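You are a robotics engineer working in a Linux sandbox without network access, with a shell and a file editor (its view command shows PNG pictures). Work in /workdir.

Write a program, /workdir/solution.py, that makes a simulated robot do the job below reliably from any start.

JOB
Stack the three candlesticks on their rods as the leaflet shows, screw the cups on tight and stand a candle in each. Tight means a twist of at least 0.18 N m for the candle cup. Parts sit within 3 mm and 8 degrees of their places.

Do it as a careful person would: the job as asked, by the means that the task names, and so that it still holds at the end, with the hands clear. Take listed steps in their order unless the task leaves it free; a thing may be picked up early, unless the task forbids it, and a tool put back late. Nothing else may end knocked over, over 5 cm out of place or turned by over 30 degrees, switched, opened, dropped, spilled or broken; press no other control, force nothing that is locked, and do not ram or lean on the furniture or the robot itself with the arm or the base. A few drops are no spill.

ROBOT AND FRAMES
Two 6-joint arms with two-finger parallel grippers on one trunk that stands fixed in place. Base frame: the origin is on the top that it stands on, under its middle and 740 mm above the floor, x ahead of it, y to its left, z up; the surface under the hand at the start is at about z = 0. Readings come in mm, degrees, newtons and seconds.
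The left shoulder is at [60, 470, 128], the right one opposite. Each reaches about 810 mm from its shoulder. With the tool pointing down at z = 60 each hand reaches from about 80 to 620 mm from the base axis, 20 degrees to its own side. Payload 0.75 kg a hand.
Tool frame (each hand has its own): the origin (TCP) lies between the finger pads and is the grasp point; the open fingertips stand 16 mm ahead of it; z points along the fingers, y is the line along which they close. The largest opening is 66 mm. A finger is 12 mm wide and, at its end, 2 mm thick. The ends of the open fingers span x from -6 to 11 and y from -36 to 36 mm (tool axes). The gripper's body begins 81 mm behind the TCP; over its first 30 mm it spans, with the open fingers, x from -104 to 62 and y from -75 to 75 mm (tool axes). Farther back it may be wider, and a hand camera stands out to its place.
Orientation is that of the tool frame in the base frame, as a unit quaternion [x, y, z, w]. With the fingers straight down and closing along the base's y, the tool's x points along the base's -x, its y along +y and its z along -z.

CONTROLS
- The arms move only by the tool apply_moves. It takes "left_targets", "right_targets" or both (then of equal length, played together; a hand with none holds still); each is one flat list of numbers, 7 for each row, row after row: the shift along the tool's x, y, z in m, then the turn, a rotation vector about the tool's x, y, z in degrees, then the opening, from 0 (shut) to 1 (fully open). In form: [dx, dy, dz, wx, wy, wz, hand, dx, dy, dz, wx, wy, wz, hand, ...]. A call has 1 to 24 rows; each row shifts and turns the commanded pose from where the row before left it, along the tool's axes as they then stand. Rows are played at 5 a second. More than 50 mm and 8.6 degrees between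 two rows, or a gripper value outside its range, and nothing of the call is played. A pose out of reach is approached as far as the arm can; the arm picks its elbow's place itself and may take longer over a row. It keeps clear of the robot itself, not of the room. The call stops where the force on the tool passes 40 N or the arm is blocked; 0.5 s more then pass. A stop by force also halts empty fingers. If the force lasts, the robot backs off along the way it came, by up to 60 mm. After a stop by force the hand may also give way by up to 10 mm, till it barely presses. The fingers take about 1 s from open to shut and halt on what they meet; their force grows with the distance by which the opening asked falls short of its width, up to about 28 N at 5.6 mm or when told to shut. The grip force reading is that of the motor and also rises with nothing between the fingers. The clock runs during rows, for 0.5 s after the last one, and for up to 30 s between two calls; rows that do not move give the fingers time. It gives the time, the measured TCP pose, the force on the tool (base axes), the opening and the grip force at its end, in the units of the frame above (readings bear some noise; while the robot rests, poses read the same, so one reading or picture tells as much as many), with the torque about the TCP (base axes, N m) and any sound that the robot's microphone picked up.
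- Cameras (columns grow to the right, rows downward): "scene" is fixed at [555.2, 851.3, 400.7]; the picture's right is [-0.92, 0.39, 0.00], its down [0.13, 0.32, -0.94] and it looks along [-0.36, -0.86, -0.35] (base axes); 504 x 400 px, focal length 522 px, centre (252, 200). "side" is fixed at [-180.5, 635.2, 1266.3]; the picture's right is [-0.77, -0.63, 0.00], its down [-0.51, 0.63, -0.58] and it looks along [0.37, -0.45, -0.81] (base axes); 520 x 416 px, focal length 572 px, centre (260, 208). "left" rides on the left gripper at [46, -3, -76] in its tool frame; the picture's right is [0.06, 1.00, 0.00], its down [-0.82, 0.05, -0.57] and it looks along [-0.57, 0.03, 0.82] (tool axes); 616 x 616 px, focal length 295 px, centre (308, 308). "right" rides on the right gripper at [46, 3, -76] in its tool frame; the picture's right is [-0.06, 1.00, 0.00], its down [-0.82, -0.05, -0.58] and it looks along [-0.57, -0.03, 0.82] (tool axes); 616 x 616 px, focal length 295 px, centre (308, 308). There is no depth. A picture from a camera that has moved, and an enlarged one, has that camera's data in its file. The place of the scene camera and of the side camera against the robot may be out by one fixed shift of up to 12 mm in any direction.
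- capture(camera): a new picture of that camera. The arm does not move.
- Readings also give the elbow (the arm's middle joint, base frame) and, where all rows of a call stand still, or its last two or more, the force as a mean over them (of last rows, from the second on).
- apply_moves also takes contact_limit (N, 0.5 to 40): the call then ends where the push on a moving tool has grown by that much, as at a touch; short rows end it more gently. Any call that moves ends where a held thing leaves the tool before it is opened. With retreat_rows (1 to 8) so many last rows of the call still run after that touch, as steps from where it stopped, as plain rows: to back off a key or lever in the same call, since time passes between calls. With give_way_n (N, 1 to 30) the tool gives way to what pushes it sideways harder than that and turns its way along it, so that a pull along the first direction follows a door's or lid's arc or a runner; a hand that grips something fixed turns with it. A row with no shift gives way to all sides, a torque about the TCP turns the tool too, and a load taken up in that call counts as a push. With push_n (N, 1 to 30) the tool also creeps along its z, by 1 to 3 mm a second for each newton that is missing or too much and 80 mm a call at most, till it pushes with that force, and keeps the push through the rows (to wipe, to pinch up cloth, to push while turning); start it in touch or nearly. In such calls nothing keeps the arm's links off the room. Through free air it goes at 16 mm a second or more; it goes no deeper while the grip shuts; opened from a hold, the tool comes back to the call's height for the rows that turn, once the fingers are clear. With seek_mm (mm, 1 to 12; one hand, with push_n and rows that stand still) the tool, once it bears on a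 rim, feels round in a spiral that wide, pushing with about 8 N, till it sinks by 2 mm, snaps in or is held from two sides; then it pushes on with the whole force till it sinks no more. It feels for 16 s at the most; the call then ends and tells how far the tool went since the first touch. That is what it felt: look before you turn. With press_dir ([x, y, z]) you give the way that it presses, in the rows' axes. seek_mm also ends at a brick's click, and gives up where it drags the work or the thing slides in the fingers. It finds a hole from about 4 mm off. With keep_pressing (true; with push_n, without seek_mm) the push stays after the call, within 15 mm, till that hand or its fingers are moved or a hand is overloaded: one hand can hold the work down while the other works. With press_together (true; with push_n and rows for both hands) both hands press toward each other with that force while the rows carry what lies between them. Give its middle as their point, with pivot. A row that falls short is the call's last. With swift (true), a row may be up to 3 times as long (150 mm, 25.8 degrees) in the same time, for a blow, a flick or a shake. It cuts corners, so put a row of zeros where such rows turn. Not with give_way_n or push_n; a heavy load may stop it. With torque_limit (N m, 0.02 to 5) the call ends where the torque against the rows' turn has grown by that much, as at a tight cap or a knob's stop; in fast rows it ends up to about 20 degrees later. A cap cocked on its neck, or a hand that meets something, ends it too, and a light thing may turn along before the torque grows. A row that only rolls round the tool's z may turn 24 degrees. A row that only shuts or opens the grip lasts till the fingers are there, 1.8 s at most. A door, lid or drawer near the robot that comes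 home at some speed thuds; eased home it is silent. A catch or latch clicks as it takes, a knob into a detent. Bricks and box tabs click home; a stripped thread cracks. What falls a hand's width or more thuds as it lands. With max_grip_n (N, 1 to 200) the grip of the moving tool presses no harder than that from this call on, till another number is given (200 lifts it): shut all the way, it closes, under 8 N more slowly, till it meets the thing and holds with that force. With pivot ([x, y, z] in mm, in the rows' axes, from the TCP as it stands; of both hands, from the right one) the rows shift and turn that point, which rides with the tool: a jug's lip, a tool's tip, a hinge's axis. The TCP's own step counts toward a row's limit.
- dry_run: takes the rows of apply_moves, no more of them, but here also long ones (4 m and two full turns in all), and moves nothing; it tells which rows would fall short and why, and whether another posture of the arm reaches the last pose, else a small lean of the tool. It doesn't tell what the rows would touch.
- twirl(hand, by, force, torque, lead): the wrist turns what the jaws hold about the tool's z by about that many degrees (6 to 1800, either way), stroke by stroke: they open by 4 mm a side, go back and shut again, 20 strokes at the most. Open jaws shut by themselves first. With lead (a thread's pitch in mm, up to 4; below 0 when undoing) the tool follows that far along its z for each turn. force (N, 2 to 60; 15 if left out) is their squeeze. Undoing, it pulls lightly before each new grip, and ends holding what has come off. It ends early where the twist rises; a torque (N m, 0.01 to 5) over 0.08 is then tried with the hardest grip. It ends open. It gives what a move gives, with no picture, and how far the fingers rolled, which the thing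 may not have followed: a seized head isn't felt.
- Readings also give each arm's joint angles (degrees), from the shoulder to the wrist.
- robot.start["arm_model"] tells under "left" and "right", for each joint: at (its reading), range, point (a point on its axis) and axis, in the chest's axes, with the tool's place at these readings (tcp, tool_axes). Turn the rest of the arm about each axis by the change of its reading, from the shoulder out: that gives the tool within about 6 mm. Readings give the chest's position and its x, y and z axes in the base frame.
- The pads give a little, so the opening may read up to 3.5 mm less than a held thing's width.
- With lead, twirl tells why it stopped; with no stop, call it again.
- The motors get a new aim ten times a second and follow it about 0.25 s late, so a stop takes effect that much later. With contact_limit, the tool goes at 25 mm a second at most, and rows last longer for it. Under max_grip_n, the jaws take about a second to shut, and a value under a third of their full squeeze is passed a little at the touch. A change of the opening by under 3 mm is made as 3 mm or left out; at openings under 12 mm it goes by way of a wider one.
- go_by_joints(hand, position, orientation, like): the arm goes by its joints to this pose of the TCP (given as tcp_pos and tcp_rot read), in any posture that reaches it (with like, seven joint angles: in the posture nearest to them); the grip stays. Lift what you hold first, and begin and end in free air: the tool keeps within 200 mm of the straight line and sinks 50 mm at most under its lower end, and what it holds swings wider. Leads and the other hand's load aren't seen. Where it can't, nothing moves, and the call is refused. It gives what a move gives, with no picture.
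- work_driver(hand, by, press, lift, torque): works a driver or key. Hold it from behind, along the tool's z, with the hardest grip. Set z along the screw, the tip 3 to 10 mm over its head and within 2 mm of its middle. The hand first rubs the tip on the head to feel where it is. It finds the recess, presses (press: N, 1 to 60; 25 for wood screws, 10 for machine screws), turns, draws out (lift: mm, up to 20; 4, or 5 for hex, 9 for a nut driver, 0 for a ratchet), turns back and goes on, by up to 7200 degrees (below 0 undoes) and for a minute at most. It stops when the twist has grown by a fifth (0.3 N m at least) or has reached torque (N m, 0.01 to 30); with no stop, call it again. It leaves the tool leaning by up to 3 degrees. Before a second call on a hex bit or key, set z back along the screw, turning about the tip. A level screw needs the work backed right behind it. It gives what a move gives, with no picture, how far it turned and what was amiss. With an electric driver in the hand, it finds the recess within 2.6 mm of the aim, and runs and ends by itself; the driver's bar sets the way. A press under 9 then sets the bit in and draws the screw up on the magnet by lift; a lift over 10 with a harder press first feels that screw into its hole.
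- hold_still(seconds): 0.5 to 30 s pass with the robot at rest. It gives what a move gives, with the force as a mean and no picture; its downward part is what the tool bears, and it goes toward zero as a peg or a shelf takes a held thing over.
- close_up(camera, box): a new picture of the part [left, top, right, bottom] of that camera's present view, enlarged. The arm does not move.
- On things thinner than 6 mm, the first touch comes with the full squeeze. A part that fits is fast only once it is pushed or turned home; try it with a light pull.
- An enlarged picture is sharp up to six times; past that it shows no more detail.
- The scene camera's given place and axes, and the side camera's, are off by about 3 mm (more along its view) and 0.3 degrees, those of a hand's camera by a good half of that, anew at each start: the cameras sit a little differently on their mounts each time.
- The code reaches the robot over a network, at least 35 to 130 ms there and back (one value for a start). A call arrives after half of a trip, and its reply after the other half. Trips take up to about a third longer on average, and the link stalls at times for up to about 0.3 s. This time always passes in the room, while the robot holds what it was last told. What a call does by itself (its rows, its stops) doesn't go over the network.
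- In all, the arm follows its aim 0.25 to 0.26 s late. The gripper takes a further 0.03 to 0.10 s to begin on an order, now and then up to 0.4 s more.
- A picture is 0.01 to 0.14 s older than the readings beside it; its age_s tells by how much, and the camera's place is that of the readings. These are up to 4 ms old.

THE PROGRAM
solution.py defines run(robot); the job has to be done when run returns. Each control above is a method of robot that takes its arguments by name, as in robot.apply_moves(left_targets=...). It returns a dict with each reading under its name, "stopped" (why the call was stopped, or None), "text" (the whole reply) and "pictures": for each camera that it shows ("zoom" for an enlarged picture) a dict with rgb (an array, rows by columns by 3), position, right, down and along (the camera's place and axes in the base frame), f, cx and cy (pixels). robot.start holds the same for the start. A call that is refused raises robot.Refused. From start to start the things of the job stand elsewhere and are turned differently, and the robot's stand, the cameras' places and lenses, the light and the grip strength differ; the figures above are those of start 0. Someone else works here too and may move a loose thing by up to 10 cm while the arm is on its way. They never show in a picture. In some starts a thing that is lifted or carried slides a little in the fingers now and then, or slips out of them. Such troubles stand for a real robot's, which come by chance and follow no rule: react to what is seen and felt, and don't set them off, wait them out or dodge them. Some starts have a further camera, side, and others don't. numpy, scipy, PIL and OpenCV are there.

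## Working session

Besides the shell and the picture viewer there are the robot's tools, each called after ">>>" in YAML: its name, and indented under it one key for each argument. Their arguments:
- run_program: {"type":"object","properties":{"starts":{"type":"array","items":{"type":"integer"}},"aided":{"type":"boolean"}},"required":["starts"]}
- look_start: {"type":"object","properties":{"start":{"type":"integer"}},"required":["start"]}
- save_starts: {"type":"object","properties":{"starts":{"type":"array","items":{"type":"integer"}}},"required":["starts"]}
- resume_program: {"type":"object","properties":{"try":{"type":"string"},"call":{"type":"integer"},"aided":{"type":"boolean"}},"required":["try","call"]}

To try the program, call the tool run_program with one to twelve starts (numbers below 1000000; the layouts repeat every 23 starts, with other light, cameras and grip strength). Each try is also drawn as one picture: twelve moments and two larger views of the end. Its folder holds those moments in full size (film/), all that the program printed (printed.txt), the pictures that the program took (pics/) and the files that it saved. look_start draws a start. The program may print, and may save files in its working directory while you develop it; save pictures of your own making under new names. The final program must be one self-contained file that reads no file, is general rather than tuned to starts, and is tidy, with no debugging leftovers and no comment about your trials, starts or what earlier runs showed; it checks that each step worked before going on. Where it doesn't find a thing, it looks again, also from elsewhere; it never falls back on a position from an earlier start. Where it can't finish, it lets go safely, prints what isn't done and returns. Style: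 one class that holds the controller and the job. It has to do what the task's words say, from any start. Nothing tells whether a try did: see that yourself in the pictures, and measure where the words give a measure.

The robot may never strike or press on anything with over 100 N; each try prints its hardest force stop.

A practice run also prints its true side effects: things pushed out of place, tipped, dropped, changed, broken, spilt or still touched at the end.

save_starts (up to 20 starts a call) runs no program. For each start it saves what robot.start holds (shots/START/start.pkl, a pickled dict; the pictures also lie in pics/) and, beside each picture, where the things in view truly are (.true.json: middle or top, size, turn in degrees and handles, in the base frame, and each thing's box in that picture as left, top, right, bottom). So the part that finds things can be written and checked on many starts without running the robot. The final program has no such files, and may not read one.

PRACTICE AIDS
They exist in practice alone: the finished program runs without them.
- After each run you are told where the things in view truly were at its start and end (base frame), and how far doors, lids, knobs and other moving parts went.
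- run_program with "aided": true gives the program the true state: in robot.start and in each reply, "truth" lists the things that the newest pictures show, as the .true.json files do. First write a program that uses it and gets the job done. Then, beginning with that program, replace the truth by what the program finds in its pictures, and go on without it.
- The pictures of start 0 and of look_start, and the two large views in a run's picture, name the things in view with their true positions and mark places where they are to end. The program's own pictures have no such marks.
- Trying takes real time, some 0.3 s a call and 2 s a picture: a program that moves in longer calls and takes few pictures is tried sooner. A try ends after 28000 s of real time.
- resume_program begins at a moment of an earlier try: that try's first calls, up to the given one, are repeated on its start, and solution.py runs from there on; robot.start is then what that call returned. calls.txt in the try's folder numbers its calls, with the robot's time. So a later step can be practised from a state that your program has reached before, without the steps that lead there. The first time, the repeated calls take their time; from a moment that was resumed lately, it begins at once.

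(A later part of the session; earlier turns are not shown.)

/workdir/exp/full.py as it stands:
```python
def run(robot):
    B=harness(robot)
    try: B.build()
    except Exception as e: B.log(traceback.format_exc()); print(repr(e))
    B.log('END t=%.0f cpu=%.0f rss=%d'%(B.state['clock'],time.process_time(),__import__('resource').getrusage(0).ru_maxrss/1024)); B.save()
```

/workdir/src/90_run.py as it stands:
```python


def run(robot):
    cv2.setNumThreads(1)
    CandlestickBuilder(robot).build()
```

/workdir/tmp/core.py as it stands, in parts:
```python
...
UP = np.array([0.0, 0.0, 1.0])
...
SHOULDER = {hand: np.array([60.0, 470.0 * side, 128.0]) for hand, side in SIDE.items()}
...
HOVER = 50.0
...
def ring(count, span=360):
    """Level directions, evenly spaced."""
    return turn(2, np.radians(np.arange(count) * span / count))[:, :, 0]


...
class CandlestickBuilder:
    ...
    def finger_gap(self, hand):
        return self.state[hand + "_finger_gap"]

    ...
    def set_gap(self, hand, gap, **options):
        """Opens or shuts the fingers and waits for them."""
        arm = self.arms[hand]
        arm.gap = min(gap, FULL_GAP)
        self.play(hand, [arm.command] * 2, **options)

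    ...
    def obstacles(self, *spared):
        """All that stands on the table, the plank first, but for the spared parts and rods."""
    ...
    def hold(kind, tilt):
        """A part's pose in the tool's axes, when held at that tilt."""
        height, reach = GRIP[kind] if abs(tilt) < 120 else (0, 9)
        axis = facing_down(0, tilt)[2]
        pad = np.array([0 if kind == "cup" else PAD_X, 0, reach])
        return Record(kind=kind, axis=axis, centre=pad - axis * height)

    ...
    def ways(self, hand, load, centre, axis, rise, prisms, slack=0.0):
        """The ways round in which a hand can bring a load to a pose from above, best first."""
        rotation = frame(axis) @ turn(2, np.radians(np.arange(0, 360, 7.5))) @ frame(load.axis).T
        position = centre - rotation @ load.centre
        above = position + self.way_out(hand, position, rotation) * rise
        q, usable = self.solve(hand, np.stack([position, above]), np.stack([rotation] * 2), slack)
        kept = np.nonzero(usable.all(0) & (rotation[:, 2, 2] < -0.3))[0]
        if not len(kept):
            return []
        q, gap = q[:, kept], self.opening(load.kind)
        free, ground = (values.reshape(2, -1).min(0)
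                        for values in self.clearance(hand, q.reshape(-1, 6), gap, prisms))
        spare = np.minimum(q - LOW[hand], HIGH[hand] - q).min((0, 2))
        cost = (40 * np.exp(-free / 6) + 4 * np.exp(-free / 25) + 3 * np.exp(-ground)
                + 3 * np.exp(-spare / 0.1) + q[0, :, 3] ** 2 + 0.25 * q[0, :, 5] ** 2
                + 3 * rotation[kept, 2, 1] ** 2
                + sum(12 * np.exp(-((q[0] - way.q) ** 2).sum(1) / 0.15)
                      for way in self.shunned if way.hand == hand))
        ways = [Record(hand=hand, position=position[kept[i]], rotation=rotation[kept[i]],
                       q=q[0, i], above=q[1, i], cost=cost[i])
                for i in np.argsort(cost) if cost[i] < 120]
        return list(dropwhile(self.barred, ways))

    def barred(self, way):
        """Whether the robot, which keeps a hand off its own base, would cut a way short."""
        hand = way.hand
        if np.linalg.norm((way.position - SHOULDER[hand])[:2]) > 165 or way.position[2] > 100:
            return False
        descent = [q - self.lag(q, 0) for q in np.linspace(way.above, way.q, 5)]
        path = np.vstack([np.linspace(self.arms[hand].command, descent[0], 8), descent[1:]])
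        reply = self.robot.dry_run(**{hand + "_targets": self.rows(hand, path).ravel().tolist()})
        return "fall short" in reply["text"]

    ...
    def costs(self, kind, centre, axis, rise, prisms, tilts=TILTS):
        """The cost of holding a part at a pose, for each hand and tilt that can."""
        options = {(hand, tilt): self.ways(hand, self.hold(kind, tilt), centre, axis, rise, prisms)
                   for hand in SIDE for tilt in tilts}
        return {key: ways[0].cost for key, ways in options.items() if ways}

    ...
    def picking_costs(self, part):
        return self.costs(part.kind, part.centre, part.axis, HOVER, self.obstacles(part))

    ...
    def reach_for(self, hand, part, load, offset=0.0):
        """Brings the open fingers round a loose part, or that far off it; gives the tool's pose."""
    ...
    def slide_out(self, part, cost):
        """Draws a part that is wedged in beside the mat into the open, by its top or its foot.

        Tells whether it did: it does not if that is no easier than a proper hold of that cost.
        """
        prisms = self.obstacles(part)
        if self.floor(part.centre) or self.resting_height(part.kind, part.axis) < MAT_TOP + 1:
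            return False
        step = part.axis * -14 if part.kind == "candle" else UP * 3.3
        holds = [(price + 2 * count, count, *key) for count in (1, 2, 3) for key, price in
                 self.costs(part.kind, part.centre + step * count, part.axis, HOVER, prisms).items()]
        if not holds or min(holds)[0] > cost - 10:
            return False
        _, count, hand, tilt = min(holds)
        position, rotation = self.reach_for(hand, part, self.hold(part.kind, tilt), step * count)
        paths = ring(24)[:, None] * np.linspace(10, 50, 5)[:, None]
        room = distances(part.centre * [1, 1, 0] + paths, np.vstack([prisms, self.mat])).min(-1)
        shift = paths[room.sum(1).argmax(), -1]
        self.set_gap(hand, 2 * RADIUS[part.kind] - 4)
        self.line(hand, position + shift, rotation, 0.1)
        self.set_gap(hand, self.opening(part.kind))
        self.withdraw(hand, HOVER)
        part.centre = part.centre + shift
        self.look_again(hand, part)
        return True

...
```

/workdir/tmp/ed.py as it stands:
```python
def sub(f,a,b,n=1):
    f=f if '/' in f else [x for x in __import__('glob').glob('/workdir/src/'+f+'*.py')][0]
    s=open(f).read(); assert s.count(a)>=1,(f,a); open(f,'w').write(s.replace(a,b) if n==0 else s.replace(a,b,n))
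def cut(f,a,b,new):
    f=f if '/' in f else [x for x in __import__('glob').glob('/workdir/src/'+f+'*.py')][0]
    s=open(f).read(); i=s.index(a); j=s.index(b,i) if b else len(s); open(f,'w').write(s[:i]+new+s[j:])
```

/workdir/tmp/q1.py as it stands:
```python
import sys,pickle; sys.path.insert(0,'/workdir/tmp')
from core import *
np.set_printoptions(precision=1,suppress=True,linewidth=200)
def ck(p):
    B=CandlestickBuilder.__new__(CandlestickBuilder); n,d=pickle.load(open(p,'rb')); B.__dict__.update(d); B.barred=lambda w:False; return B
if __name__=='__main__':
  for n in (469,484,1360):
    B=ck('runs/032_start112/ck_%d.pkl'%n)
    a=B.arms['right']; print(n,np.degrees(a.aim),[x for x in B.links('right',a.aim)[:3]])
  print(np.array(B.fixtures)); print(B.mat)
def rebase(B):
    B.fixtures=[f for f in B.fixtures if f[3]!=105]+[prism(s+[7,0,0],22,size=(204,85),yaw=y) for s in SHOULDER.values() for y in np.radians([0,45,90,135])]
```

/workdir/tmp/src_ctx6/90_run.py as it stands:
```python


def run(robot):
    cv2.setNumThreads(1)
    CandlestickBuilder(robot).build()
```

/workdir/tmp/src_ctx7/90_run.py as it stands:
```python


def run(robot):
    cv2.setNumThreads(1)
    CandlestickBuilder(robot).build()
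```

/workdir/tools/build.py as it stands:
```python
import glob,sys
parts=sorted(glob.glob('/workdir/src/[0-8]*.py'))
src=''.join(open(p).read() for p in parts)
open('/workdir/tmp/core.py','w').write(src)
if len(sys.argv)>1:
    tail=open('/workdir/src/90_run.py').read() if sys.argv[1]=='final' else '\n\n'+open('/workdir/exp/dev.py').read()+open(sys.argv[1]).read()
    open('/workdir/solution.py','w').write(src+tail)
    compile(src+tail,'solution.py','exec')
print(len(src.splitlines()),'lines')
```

```bash
cd /workdir && export OMP_NUM_THREADS=1 && python3 - <<'E'
import sys; sys.path.insert(0,'tmp')
from ed import *
cut('50','''        return list(dropwhile(self.barred, ways))''','''        descent = [q''','''        return list(dropwhile(partial(self.barred, gap), ways))

    def barred(self, gap, way):
        """Whether the robot, which keeps a hand off its own base, would cut a way short."""
        hand = way.hand
        if np.linalg.norm((way.position - SHOULDER[hand])[:2]) > 165 or way.position[2] > 100:
            return False
        if not self.arms[hand].load and abs(self.finger_gap(hand) - gap) > 3:
            self.set_gap(hand, gap)  # The robot judges by the fingers as they stand.
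''')
cut('60','''        step = part.axis * -14''','''        paths = ring(24)''','''        offsets = [UP * 3 - part.axis * (38 + 6 * i) if part.kind == "candle" else UP * (4 + 3 * i)
                   for i in range(3)]
        holds = [(price + 2 * i, i, *key) for i, offset in enumerate(offsets) for key, price in
                 self.costs(part.kind, part.centre + offset, part.axis, HOVER, prisms).items()]
        if not holds or min(holds)[0] > cost - 12:
            return False
        _, i, hand, tilt = min(holds)
        position, rotation = self.reach_for(hand, part, self.hold(part.kind, tilt), offsets[i])
''')
sub('tmp/q1.py',"lambda w:False","lambda g,w:False")
E
python3 tools/build.py exp/e15.py; cat > tmp/q4.py <<'E'
import sys; sys.path.insert(0,'/workdir/tmp')
from q1 import *
B=ck('runs/040_start112/ck_10.pkl'); p=min(B.parts,key=lambda p:np.linalg.norm(p.centre-[121,-359,11])); c0=p.centre.copy()
for i in range(3):
    c=B.costs('candle',c0+UP*3-p.axis*(38+6*i),p.axis,HOVER,B.obstacles(p)); print(i,{k:round(float(v)) for k,v in c.items()})
for s in ((-13,48),(0,50),(-25,43),(-10,35)):
    p.centre=c0+[*s,0]; print(s,{k:round(float(v)) for k,v in B.picking_costs(p).items()})
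E
python3 tmp/q4.py
```

```text
1989 lines
0 {('right', 90): 44, ('right', 115): 45, ('right', -75): 66, ('right', -90): 45, ('right', -115): 44}
1 {('right', 75): 34, ('right', 90): 30, ('right', 115): 38, ('right', -75): 34, ('right', -90): 30, ('right', -115): 32}
2 {('right', 75): 24, ('right', 90): 21, ('right', 115): 40, ('right', -75): 24, ('right', -90): 21, ('right', -115): 33}
(-13, 48) {('right', 115): 8, ('right', -115): 12}
(0, 50) {('right', 115): 8, ('right', -90): 8, ('right', -115): 11}
(-25, 43) {('right', 115): 9, ('right', -115): 16}
(-10, 35) {('right', 115): 9, ('right', -115): 20}
```

```bash
cd /workdir && export OMP_NUM_THREADS=1 && sed -i "1s/.*/CK={'037_start135':'040_start135\/ck_94','032_start112':None,'032_start100':None,'032_start98':None,'034_start130':None}/" exp/e15.py && python3 tools/build.py exp/e15.py
```

```text
1989 lines
```

>>> run_program:
  starts: [135,112,100,98]

```text
start 135: the program ran to its end; ended at 286 s after 186 calls; force stops 0; side effects: none; picture: runs/044_start135/film.png
truly, at the start (base frame, mm): candlestick plank middle [315.0, -15.0, 97.0], turned -90.0 degrees; bell foot middle [209.0, -138.0, 21.0], turned 39.0 degrees; large bead middle [458.0, -350.0, 25.0], turned -21.0 degrees; turned disc middle [205.0, -301.0, 15.0], turned -157.0 degrees; drip plate middle [298.0, -326.0, 14.0], turned -64.0 degrees; dinner candle middle [121.0, -359.0, 11.0], turned -107.0 degrees; bell foot middle [297.0, 442.0, 19.0], turned -158.0 degrees; turned spool middle [492.0, -56.0, 26.0], turned -13.0 degrees; large bead middle [333.0, 170.0, 25.0], turned 173.0 degrees; turned disc middle [514.0, 297.0, 15.0], turned -110.0 degrees; small bead middle [203.0, 382.0, 20.0], turned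 16.0 degrees; drip plate middle [460.0, 210.0, 14.0], turned -177.0 degrees; dinner candle middle [291.0, -221.0, 52.0], turned 108.0 degrees; bell foot middle [177.0, 198.0, 21.0], turned 99.0 degrees; large bead middle [126.0, 11.0, 18.0], turned 108.0 degrees; turned disc middle [223.0, 303.0, 15.0], turned -96.0 degrees
truly, at the end (base frame, mm): candlestick plank middle [315.0, -15.0, 97.0], turned -90.0 degrees; bell foot middle [209.0, -138.0, 21.0], turned 39.0 degrees; large bead middle [458.0, -350.0, 25.0], turned -21.0 degrees; turned disc middle [205.0, -301.0, 15.0], turned -157.0 degrees; drip plate middle [298.0, -326.0, 14.0], turned -64.0 degrees; dinner candle middle [452.0, -222.0, 52.0], turned -89.0 degrees; bell foot middle [297.0, 442.0, 19.0], turned -158.0 degrees; turned spool middle [492.0, -56.0, 26.0], turned -13.0 degrees; large bead middle [333.0, 170.0, 25.0], turned 173.0 degrees; turned disc middle [514.0, 297.0, 15.0], turned -110.0 degrees; small bead middle [203.0, 382.0, 20.0], turned 16.0 degrees; drip plate middle [460.0, 210.0, 14.0], turned -177.0 degrees; dinner candle middle [291.0, -221.0, 52.0], turned 108.0 degrees; bell foot middle [177.0, 198.0, 21.0], turned 99.0 degrees; large bead middle [126.0, 11.0, 18.0], turned 108.0 degrees; turned disc middle [223.0, 303.0, 15.0], turned -96.0 degrees

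start 112: the program ran to its end; ended at 126 s after 104 calls; force stops 0; side effects: none; picture: runs/044_start112/film.png
truly, at the start (base frame, mm): candlestick plank middle [315.0, -15.0, 97.0], turned -90.0 degrees; bell foot middle [209.0, -138.0, 21.0], turned 39.0 degrees; large bead middle [458.0, -350.0, 25.0], turned -21.0 degrees; turned disc middle [205.0, -301.0, 15.0], turned -157.0 degrees; drip plate middle [298.0, -326.0, 14.0], turned -64.0 degrees; dinner candle middle [121.0, -359.0, 11.0], turned -107.0 degrees; bell foot middle [297.0, 442.0, 19.0], turned -158.0 degrees; turned spool middle [492.0, -56.0, 26.0], turned -13.0 degrees; large bead middle [333.0, 170.0, 25.0], turned 173.0 degrees; turned disc middle [514.0, 297.0, 15.0], turned -110.0 degrees; small bead middle [203.0, 382.0, 20.0], turned 16.0 degrees; drip plate middle [460.0, 210.0, 14.0], turned -177.0 degrees; dinner candle middle [291.0, -221.0, 52.0], turned 108.0 degrees; bell foot middle [177.0, 198.0, 21.0], turned 99.0 degrees; large bead middle [126.0, 11.0, 18.0], turned 108.0 degrees; turned disc middle [223.0, 303.0, 15.0], turned -96.0 degrees
truly, at the end (base frame, mm): candlestick plank middle [315.0, -15.0, 97.0], turned -90.0 degrees; bell foot middle [209.0, -138.0, 21.0], turned 39.0 degrees; large bead middle [458.0, -350.0, 25.0], turned -21.0 degrees; turned disc middle [205.0, -301.0, 15.0], turned -157.0 degrees; drip plate middle [298.0, -326.0, 14.0], turned -64.0 degrees; dinner candle middle [451.0, -221.0, 52.0], turned -89.0 degrees; bell foot middle [297.0, 442.0, 19.0], turned -158.0 degrees; turned spool middle [492.0, -56.0, 26.0], turned -13.0 degrees; large bead middle [333.0, 170.0, 25.0], turned 173.0 degrees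; turned disc middle [514.0, 297.0, 15.0], turned -110.0 degrees; small bead middle [203.0, 382.0, 20.0], turned 16.0 degrees; drip plate middle [460.0, 210.0, 14.0], turned -177.0 degrees; dinner candle middle [291.0, -221.0, 52.0], turned 108.0 degrees; bell foot middle [177.0, 198.0, 21.0], turned 99.0 degrees; large bead middle [126.0, 11.0, 18.0], turned 108.0 degrees; turned disc middle [223.0, 303.0, 15.0], turned -96.0 degrees

start 100: the program ran to its end; ended at 87 s after 52 calls; force stops 0; side effects: none; picture: runs/044_start100/film.png
truly, at the start (base frame, mm): candlestick plank middle [315.0, -65.0, 97.0], turned -90.0 degrees; bell foot middle [426.0, -274.0, 21.0], turned -77.0 degrees; large bead middle [289.0, -552.0, 18.0], turned -173.0 degrees; turned disc middle [273.0, -383.0, 15.0], turned 38.0 degrees; drip plate middle [200.0, -43.0, 14.0], turned -15.0 degrees; dinner candle middle [116.0, -337.0, 11.0], turned 90.0 degrees; bell foot middle [156.0, 320.0, 18.0], turned -140.0 degrees; turned spool middle [197.0, -494.0, 26.0], turned -48.0 degrees; large bead middle [412.0, 215.0, 25.0], turned 135.0 degrees; turned disc middle [451.0, 98.0, 15.0], turned 107.0 degrees; small bead middle [383.0, 324.0, 20.0], turned -8.0 degrees; drip plate middle [469.0, 365.0, 14.0], turned 53.0 degrees; dinner candle middle [242.0, -192.0, 52.0], turned -158.0 degrees; bell foot middle [157.0, 198.0, 18.0], turned 160.0 degrees; large bead middle [260.0, 125.0, 25.0], turned -177.0 degrees; turned disc middle [321.0, 307.0, 15.0], turned 166.0 degrees
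truly, at the end (base frame, mm): candlestick plank middle [315.0, -65.0, 97.0], turned -90.0 degrees; bell foot middle [426.0, -274.0, 21.0], turned -77.0 degrees; large bead middle [289.0, -552.0, 18.0], turned -173.0 degrees; turned disc middle [273.0, -383.0, 15.0], turned 38.0 degrees; drip plate middle [200.0, -43.0, 14.0], turned -15.0 degrees; dinner candle middle [225.0, -289.0, 52.0], turned 47.0 degrees; bell foot middle [156.0, 320.0, 18.0], turned -140.0 degrees; turned spool middle [197.0, -494.0, 26.0], turned -48.0 degrees; large bead middle [412.0, 215.0, 25.0], turned 135.0 degrees; turned disc middle [451.0, 98.0, 15.0], turned 107.0 degrees; small bead middle [383.0, 324.0, 20.0], turned -8.0 degrees; drip plate middle [469.0, 365.0, 14.0], turned 53.0 degrees; dinner candle middle [242.0, -192.0, 52.0], turned -158.0 degrees; bell foot middle [157.0, 198.0, 18.0], turned 160.0 degrees; large bead middle [260.0, 125.0, 25.0], turned -177.0 degrees; turned disc middle [321.0, 307.0, 15.0], turned 166.0 degrees

start 98: the program ran to its end; ended at 114 s after 60 calls; force stops 0; side effects: none; picture: runs/044_start98/film.png
truly, at the start (base frame, mm): candlestick plank middle [334.0, -87.0, 97.0], turned -87.0 degrees; bell foot middle [231.0, -351.0, 21.0], turned -64.0 degrees; large bead middle [227.0, -531.0, 17.0], turned -151.0 degrees; turned disc middle [155.0, -92.0, 11.0], turned 156.0 degrees; drip plate middle [478.0, -120.0, 14.0], turned 164.0 degrees; dinner candle middle [110.0, -317.0, 11.0], turned -90.0 degrees; bell foot middle [220.0, 19.0, 21.0], turned -20.0 degrees; turned spool middle [417.0, -428.0, 26.0], turned -177.0 degrees; large bead middle [324.0, 193.0, 25.0], turned -54.0 degrees; turned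 disc middle [400.0, 268.0, 15.0], turned -6.0 degrees; small bead middle [345.0, 115.0, 20.0], turned -75.0 degrees; drip plate middle [503.0, 247.0, 14.0], turned 161.0 degrees; dinner candle middle [483.0, -352.0, 52.0], turned -151.0 degrees; bell foot middle [464.0, 339.0, 21.0], turned -90.0 degrees; large bead middle [223.0, 171.0, 25.0], turned -113.0 degrees; turned disc middle [184.0, 336.0, 15.0], turned 35.0 degrees
truly, at the end (base frame, mm): candlestick plank middle [334.0, -87.0, 97.0], turned -87.0 degrees; bell foot middle [231.0, -351.0, 21.0], turned -64.0 degrees; large bead middle [227.0, -531.0, 17.0], turned -151.0 degrees; turned disc middle [155.0, -92.0, 11.0], turned 156.0 degrees; drip plate middle [478.0, -120.0, 14.0], turned 164.0 degrees; dinner candle middle [437.0, -12.0, 52.0], turned 34.0 degrees; bell foot middle [220.0, 19.0, 21.0], turned -20.0 degrees; turned spool middle [417.0, -428.0, 26.0], turned -177.0 degrees; large bead middle [324.0, 193.0, 25.0], turned -54.0 degrees; turned disc middle [400.0, 268.0, 15.0], turned -6.0 degrees; small bead middle [345.0, 115.0, 20.0], turned -75.0 degrees; drip plate middle [503.0, 247.0, 14.0], turned 160.0 degrees; dinner candle middle [483.0, -352.0, 52.0], turned -151.0 degrees; bell foot middle [464.0, 339.0, 21.0], turned -90.0 degrees; large bead middle [223.0, 171.0, 25.0], turned -114.0 degrees; turned disc middle [184.0, 336.0, 15.0], turned 35.0 degrees
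```

```bash
cd /workdir && for s in 135 112 100 98; do cut -c1-170 runs/044_start$s/log.txt | head -30; done
```

```text
0 start 037_start135
4 search ['candle'] [ 121. -359.   11.]
10   adopt candle [ 120.2 -361.9   10.3] [-1.   0.3  0. ]  0.52
94 MOVE candle t=186 real=157 cpu=51
139   inspect candle OK sc 0.44 col 0.73 at [ 120.3 -361.    10.4] d [0.1 1.  0.1] tilt 90.5
147   inspect candle OK sc 0.44 col 0.71 at [ 120.9 -312.8   10.7] d [ 0.6 -1.9  0.3] tilt 89.4
147 MOVE candle t=212 real=175 cpu=52
147 pick right candle [ 120.9 -312.8   10.7] [-1.   0.3  0. ] tilt -90
150   inspect candle OK sc 0.50 col 0.77 at [ 120.3 -313.4   10.2] d [-0.6 -0.6 -0.5] tilt 90.6
156   inspect candle OK sc 0.44 col 0.42 at [ 120.1 -308.    57.9] d [-0.3 -0.3 -0.4] tilt 89.1
156   load [-16.9  -0.3  11.8] t -89.1 y 0.4
156   gap 20.80
156 set_down right [ 450. -220.   20.] [ 0.7 -0.7  0. ]
159   inspect candle OK sc 0.50 col 0.59 at [ 450.8 -219.8   45.2] d [ 0.1 -0.  -0.1] tilt 90.1
159   load [-16.9  -0.3  11.9] t -89.3 y 0.4
163   adopt candle [ 450. -220.   20.] [ 0.7 -0.7  0. ]  
165   inspect candle OK sc 0.58 col 0.81 at [ 450.4 -219.5   19.8] d [ 0.4  0.5 -0.2] tilt 88.1
165 MOVE candle t=246 real=199 cpu=56
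165 pick right candle [ 450.4 -219.5   19.8] [ 0.7 -0.7  0. ] tilt 60
168   inspect candle OK sc 0.56 col 0.85 at [ 450.6 -219.7   19.5] d [ 0.2 -0.2 -0.3] tilt 89.6
174   inspect candle OK sc 0.51 col 0.85 at [ 448.6 -221.7   66.7] d [-0.2 -0.2 -0.9] tilt 90.6
174   load [18.3 -0.3 20.6] t 60.8 y 0.3
174   gap 20.80
174 set_down right [ 450. -220.   49.] [0. 0. 1.]
177   inspect candle OK sc 0.45 col 0.09 at [ 448.7 -221.7   76.4] d [ 0.4 -0.4 -0.2] tilt 1.8
177   load [18.8 -0.2 20.2] t 58.9 y 0.3
181   adopt candle [ 450. -220.   49.] [0. 0. 1.]  
183   inspect candle OK sc 0.31 col 0.30 at [ 449.  -219.6   49.1] d [-1.   0.4  0.1] tilt 3.2
186 END t=286
0 start 032_start112
4 search ['candle'] [ 121. -359.   11.]
10   adopt candle [ 120.6 -361.8    9.4] [-1.   0.3  0. ]  0.52
10 MOVE candle t=21 real=17 cpu=4
58   inspect candle OK sc 0.43 col 0.72 at [ 120.1 -361.1    9.9] d [-0.4  0.7  0.5] tilt 90.2
66   inspect candle OK sc 0.51 col 0.74 at [ 120.1 -314.     9.7] d [-0.  -2.8 -0.2] tilt 90.9
66 MOVE candle t=51 real=38 cpu=5
66 pick right candle [ 120.1 -314.     9.7] [-1.   0.3 -0. ] tilt 115
69   inspect candle OK sc 0.42 col 0.87 at [ 120.3 -314.3    9.7] d [ 0.2 -0.3 -0.1] tilt 90.2
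75   inspect candle OK sc 0.41 col 0.44 at [ 122.  -305.4   59.3] d [ 0.1 -0.   0.1] tilt 90.5
75   load [19.6  0.   3.1] t 115.5 y -0.5
75   gap 20.50
75 set_down right [ 450. -220.   20.] [ 0.7 -0.7  0. ]
78   inspect candle OK sc 0.48 col 0.72 at [ 452.9 -218.    46.4] d [-0.1  0.1  0.1] tilt 90.1
78   load [19.7  0.   3. ] t 115.6 y -0.4
82   adopt candle [ 450. -220.   20.] [ 0.7 -0.7  0. ]  
84   inspect candle OK sc 0.47 col 0.86 at [ 451.  -219.4   20.6] d [1.  0.6 0.6] tilt 90.7
84 MOVE candle t=88 real=68 cpu=10
84 pick right candle [ 451.  -219.4   20.6] [ 0.7 -0.7 -0. ] tilt 60
86   inspect candle OK sc 0.56 col 0.83 at [ 451.7 -219.5   20.3] d [ 0.7 -0.2 -0.3] tilt 91.1
92   inspect candle OK sc 0.48 col 0.81 at [ 449.8 -220.9   68.3] d [-0.2 -0.1 -0.5] tilt 91.4
92   load [18.1 -0.2 21. ] t 61.3 y -0.1
92   gap 20.50
92 set_down right [ 450. -220.   49.] [0. 0. 1.]
95   inspect candle OK sc 0.48 col 0.08 at [ 450.9 -221.4   76.8] d [ 0.4 -0.5 -0.4] tilt 2.3
95   load [18.7 -0.2 20.6] t 58.9 y -0.0
99   adopt candle [ 450. -220.   49.] [0. 0. 1.]  
101   inspect candle OK sc 0.34 col 0.25 at [ 448.2 -219.1   50.4] d [-1.8  0.9  1.4] tilt 2.6
104 END t=126
0 start 032_start100
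4 search ['candle'] [ 121. -359.   11.]
8   adopt candle [ 117.6 -340.1   10.9] [-1. -0.  0.]  0.49
8 MOVE candle t=16 real=13 cpu=3
14 pick right candle [ 117.6 -340.1   10.9] [-1. -0.  0.] tilt -115
18   inspect candle OK sc 0.39 col 0.73 at [ 115.3 -341.8   10.3] d [-2.3 -1.7 -0.5] tilt 90.6
24   inspect candle OK sc 0.40 col 0.59 at [ 129.7 -327.9   54.3] d [-0.2 -0.4  0.7] tilt 89.9
24   load [-14.7  -0.6   2.4] t -114.7 y 1.2
24   gap 20.80
24 set_down right [ 220. -290.   20.] [1. 0. 0.]
27   inspect candle OK sc 0.39 col 0.60 at [ 219.6 -290.9   47.1] d [-0.  -0.1  0.1] tilt 89.2
27   load [-14.7  -0.5   2.2] t -113.9 y 1.2
31   adopt candle [ 220. -290.   20.] [1. 0. 0.]  
33   inspect candle OK sc 0.51 col 0.82 at [ 222.3 -287.9   18.6] d [ 2.3  2.1 -1.4] tilt 89.8
33 MOVE candle t=55 real=42 cpu=8
33 pick right candle [ 222.3 -287.9   18.6] [1. 0. 0.] tilt -50
35   inspect candle OK sc 0.48 col 0.59 at [ 222.7 -287.7   19.3] d [0.4 0.2 0.7] tilt 89.4
41   inspect candle OK sc 0.35 col 0.44 at [ 221.9 -287.5   67.5] d [-1.1  0.3  0.1] tilt 89.5
41   load [-12.8  -0.3  23.9] t -49.6 y 0.3
41   gap 20.60
41 set_down right [ 220. -290.   49.] [0. 0. 1.]
44   inspect candle OK sc 0.43 col 0.58 at [ 218.2 -291.    74.9] d [-0.1 -0.  -0.2] tilt 0.2
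44   load [-12.8  -0.4  24.2] t -49.5 y 0.4
48   adopt candle [ 220. -290.   49.] [0. 0. 1.]  
50   inspect candle OK sc 0.51 col 0.63 at [ 220.8 -290.    48.6] d [ 0.8 -0.  -0.4] tilt 0.4
52 END t=87
0 start 032_start98
4 search ['candle'] [ 121. -359.   11.]
16   adopt candle [ 117.9 -316.    11.3] [-1. -0.  0.]  0.50
16 MOVE candle t=40 real=28 cpu=6
22 pick right candle [ 117.9 -316.    11.3] [-1. -0.  0.] tilt 115
25   inspect candle OK sc 0.44 col 0.65 at [ 118.3 -315.6    9.7] d [ 0.3  0.4 -1.6] tilt 89.7
31   inspect candle OK sc 0.34 col 0.22 at [ 127.7 -310.8   57.2] d [ 0.1 -0.1 -0.2] tilt 90.0
31   load [20.   0.1  2.1] t 115.0 y -0.8
31   gap 20.60
31 set_down right [440. -10.  20.] [0. 1. 0.]
34   inspect candle OK sc 0.44 col 0.49 at [445.1 -11.7  46. ] d [ 0.   0.9 -0.1] tilt 90.8
34   load [19.2  0.1  2.5] t 115.8 y -0.6
38   adopt candle [440. -10.  20.] [0. 1. 0.]  
40   inspect candle OK sc 0.42 col 0.73 at [441.1  -9.5  18.3] d [ 1.1  0.5 -1.7] tilt 89.5
40 MOVE candle t=73 real=52 cpu=10
40 pick left candle [441.1  -9.5  18.3] [-0.  1.  0.] tilt 60
43   inspect candle OK sc 0.54 col 0.79 at [441.9  -9.3  19.7] d [0.8 0.2 1.4] tilt 89.9
49   inspect candle OK sc 0.47 col 0.76 at [441.   -6.5  63.2] d [-0.   0.8 -0.4] tilt 88.3
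49   load [17.8 -0.  19.8] t 59.0 y 0.4
49   gap 20.60
49 set_down left [440. -10.  49.] [0. 0. 1.]
52   inspect candle OK sc 0.41 col 0.14 at [439.2  -7.9  74.1] d [ 0.1  0.  -0.2] tilt 0.5
52   load [18.   0.  19.9] t 58.3 y 0.3
56   adopt candle [440. -10.  49.] [0. 0. 1.]  
58   inspect candle OK sc 0.33 col 0.36 at [440.6  -9.4  48.2] d [ 0.6  0.6 -0.8] tilt 2.3
60 END t=114
```

```bash
cd /workdir && export OMP_NUM_THREADS=1 && python3 tools/build.py exp/full.py && rm -rf tmp/src_ctx9a && cp -r src tmp/src_ctx9a; df -h /workdir | tail -1; du -sh runs
```

```text
1989 lines
/dev/vda        252G   16G   66G  20% /
14G	runs
```

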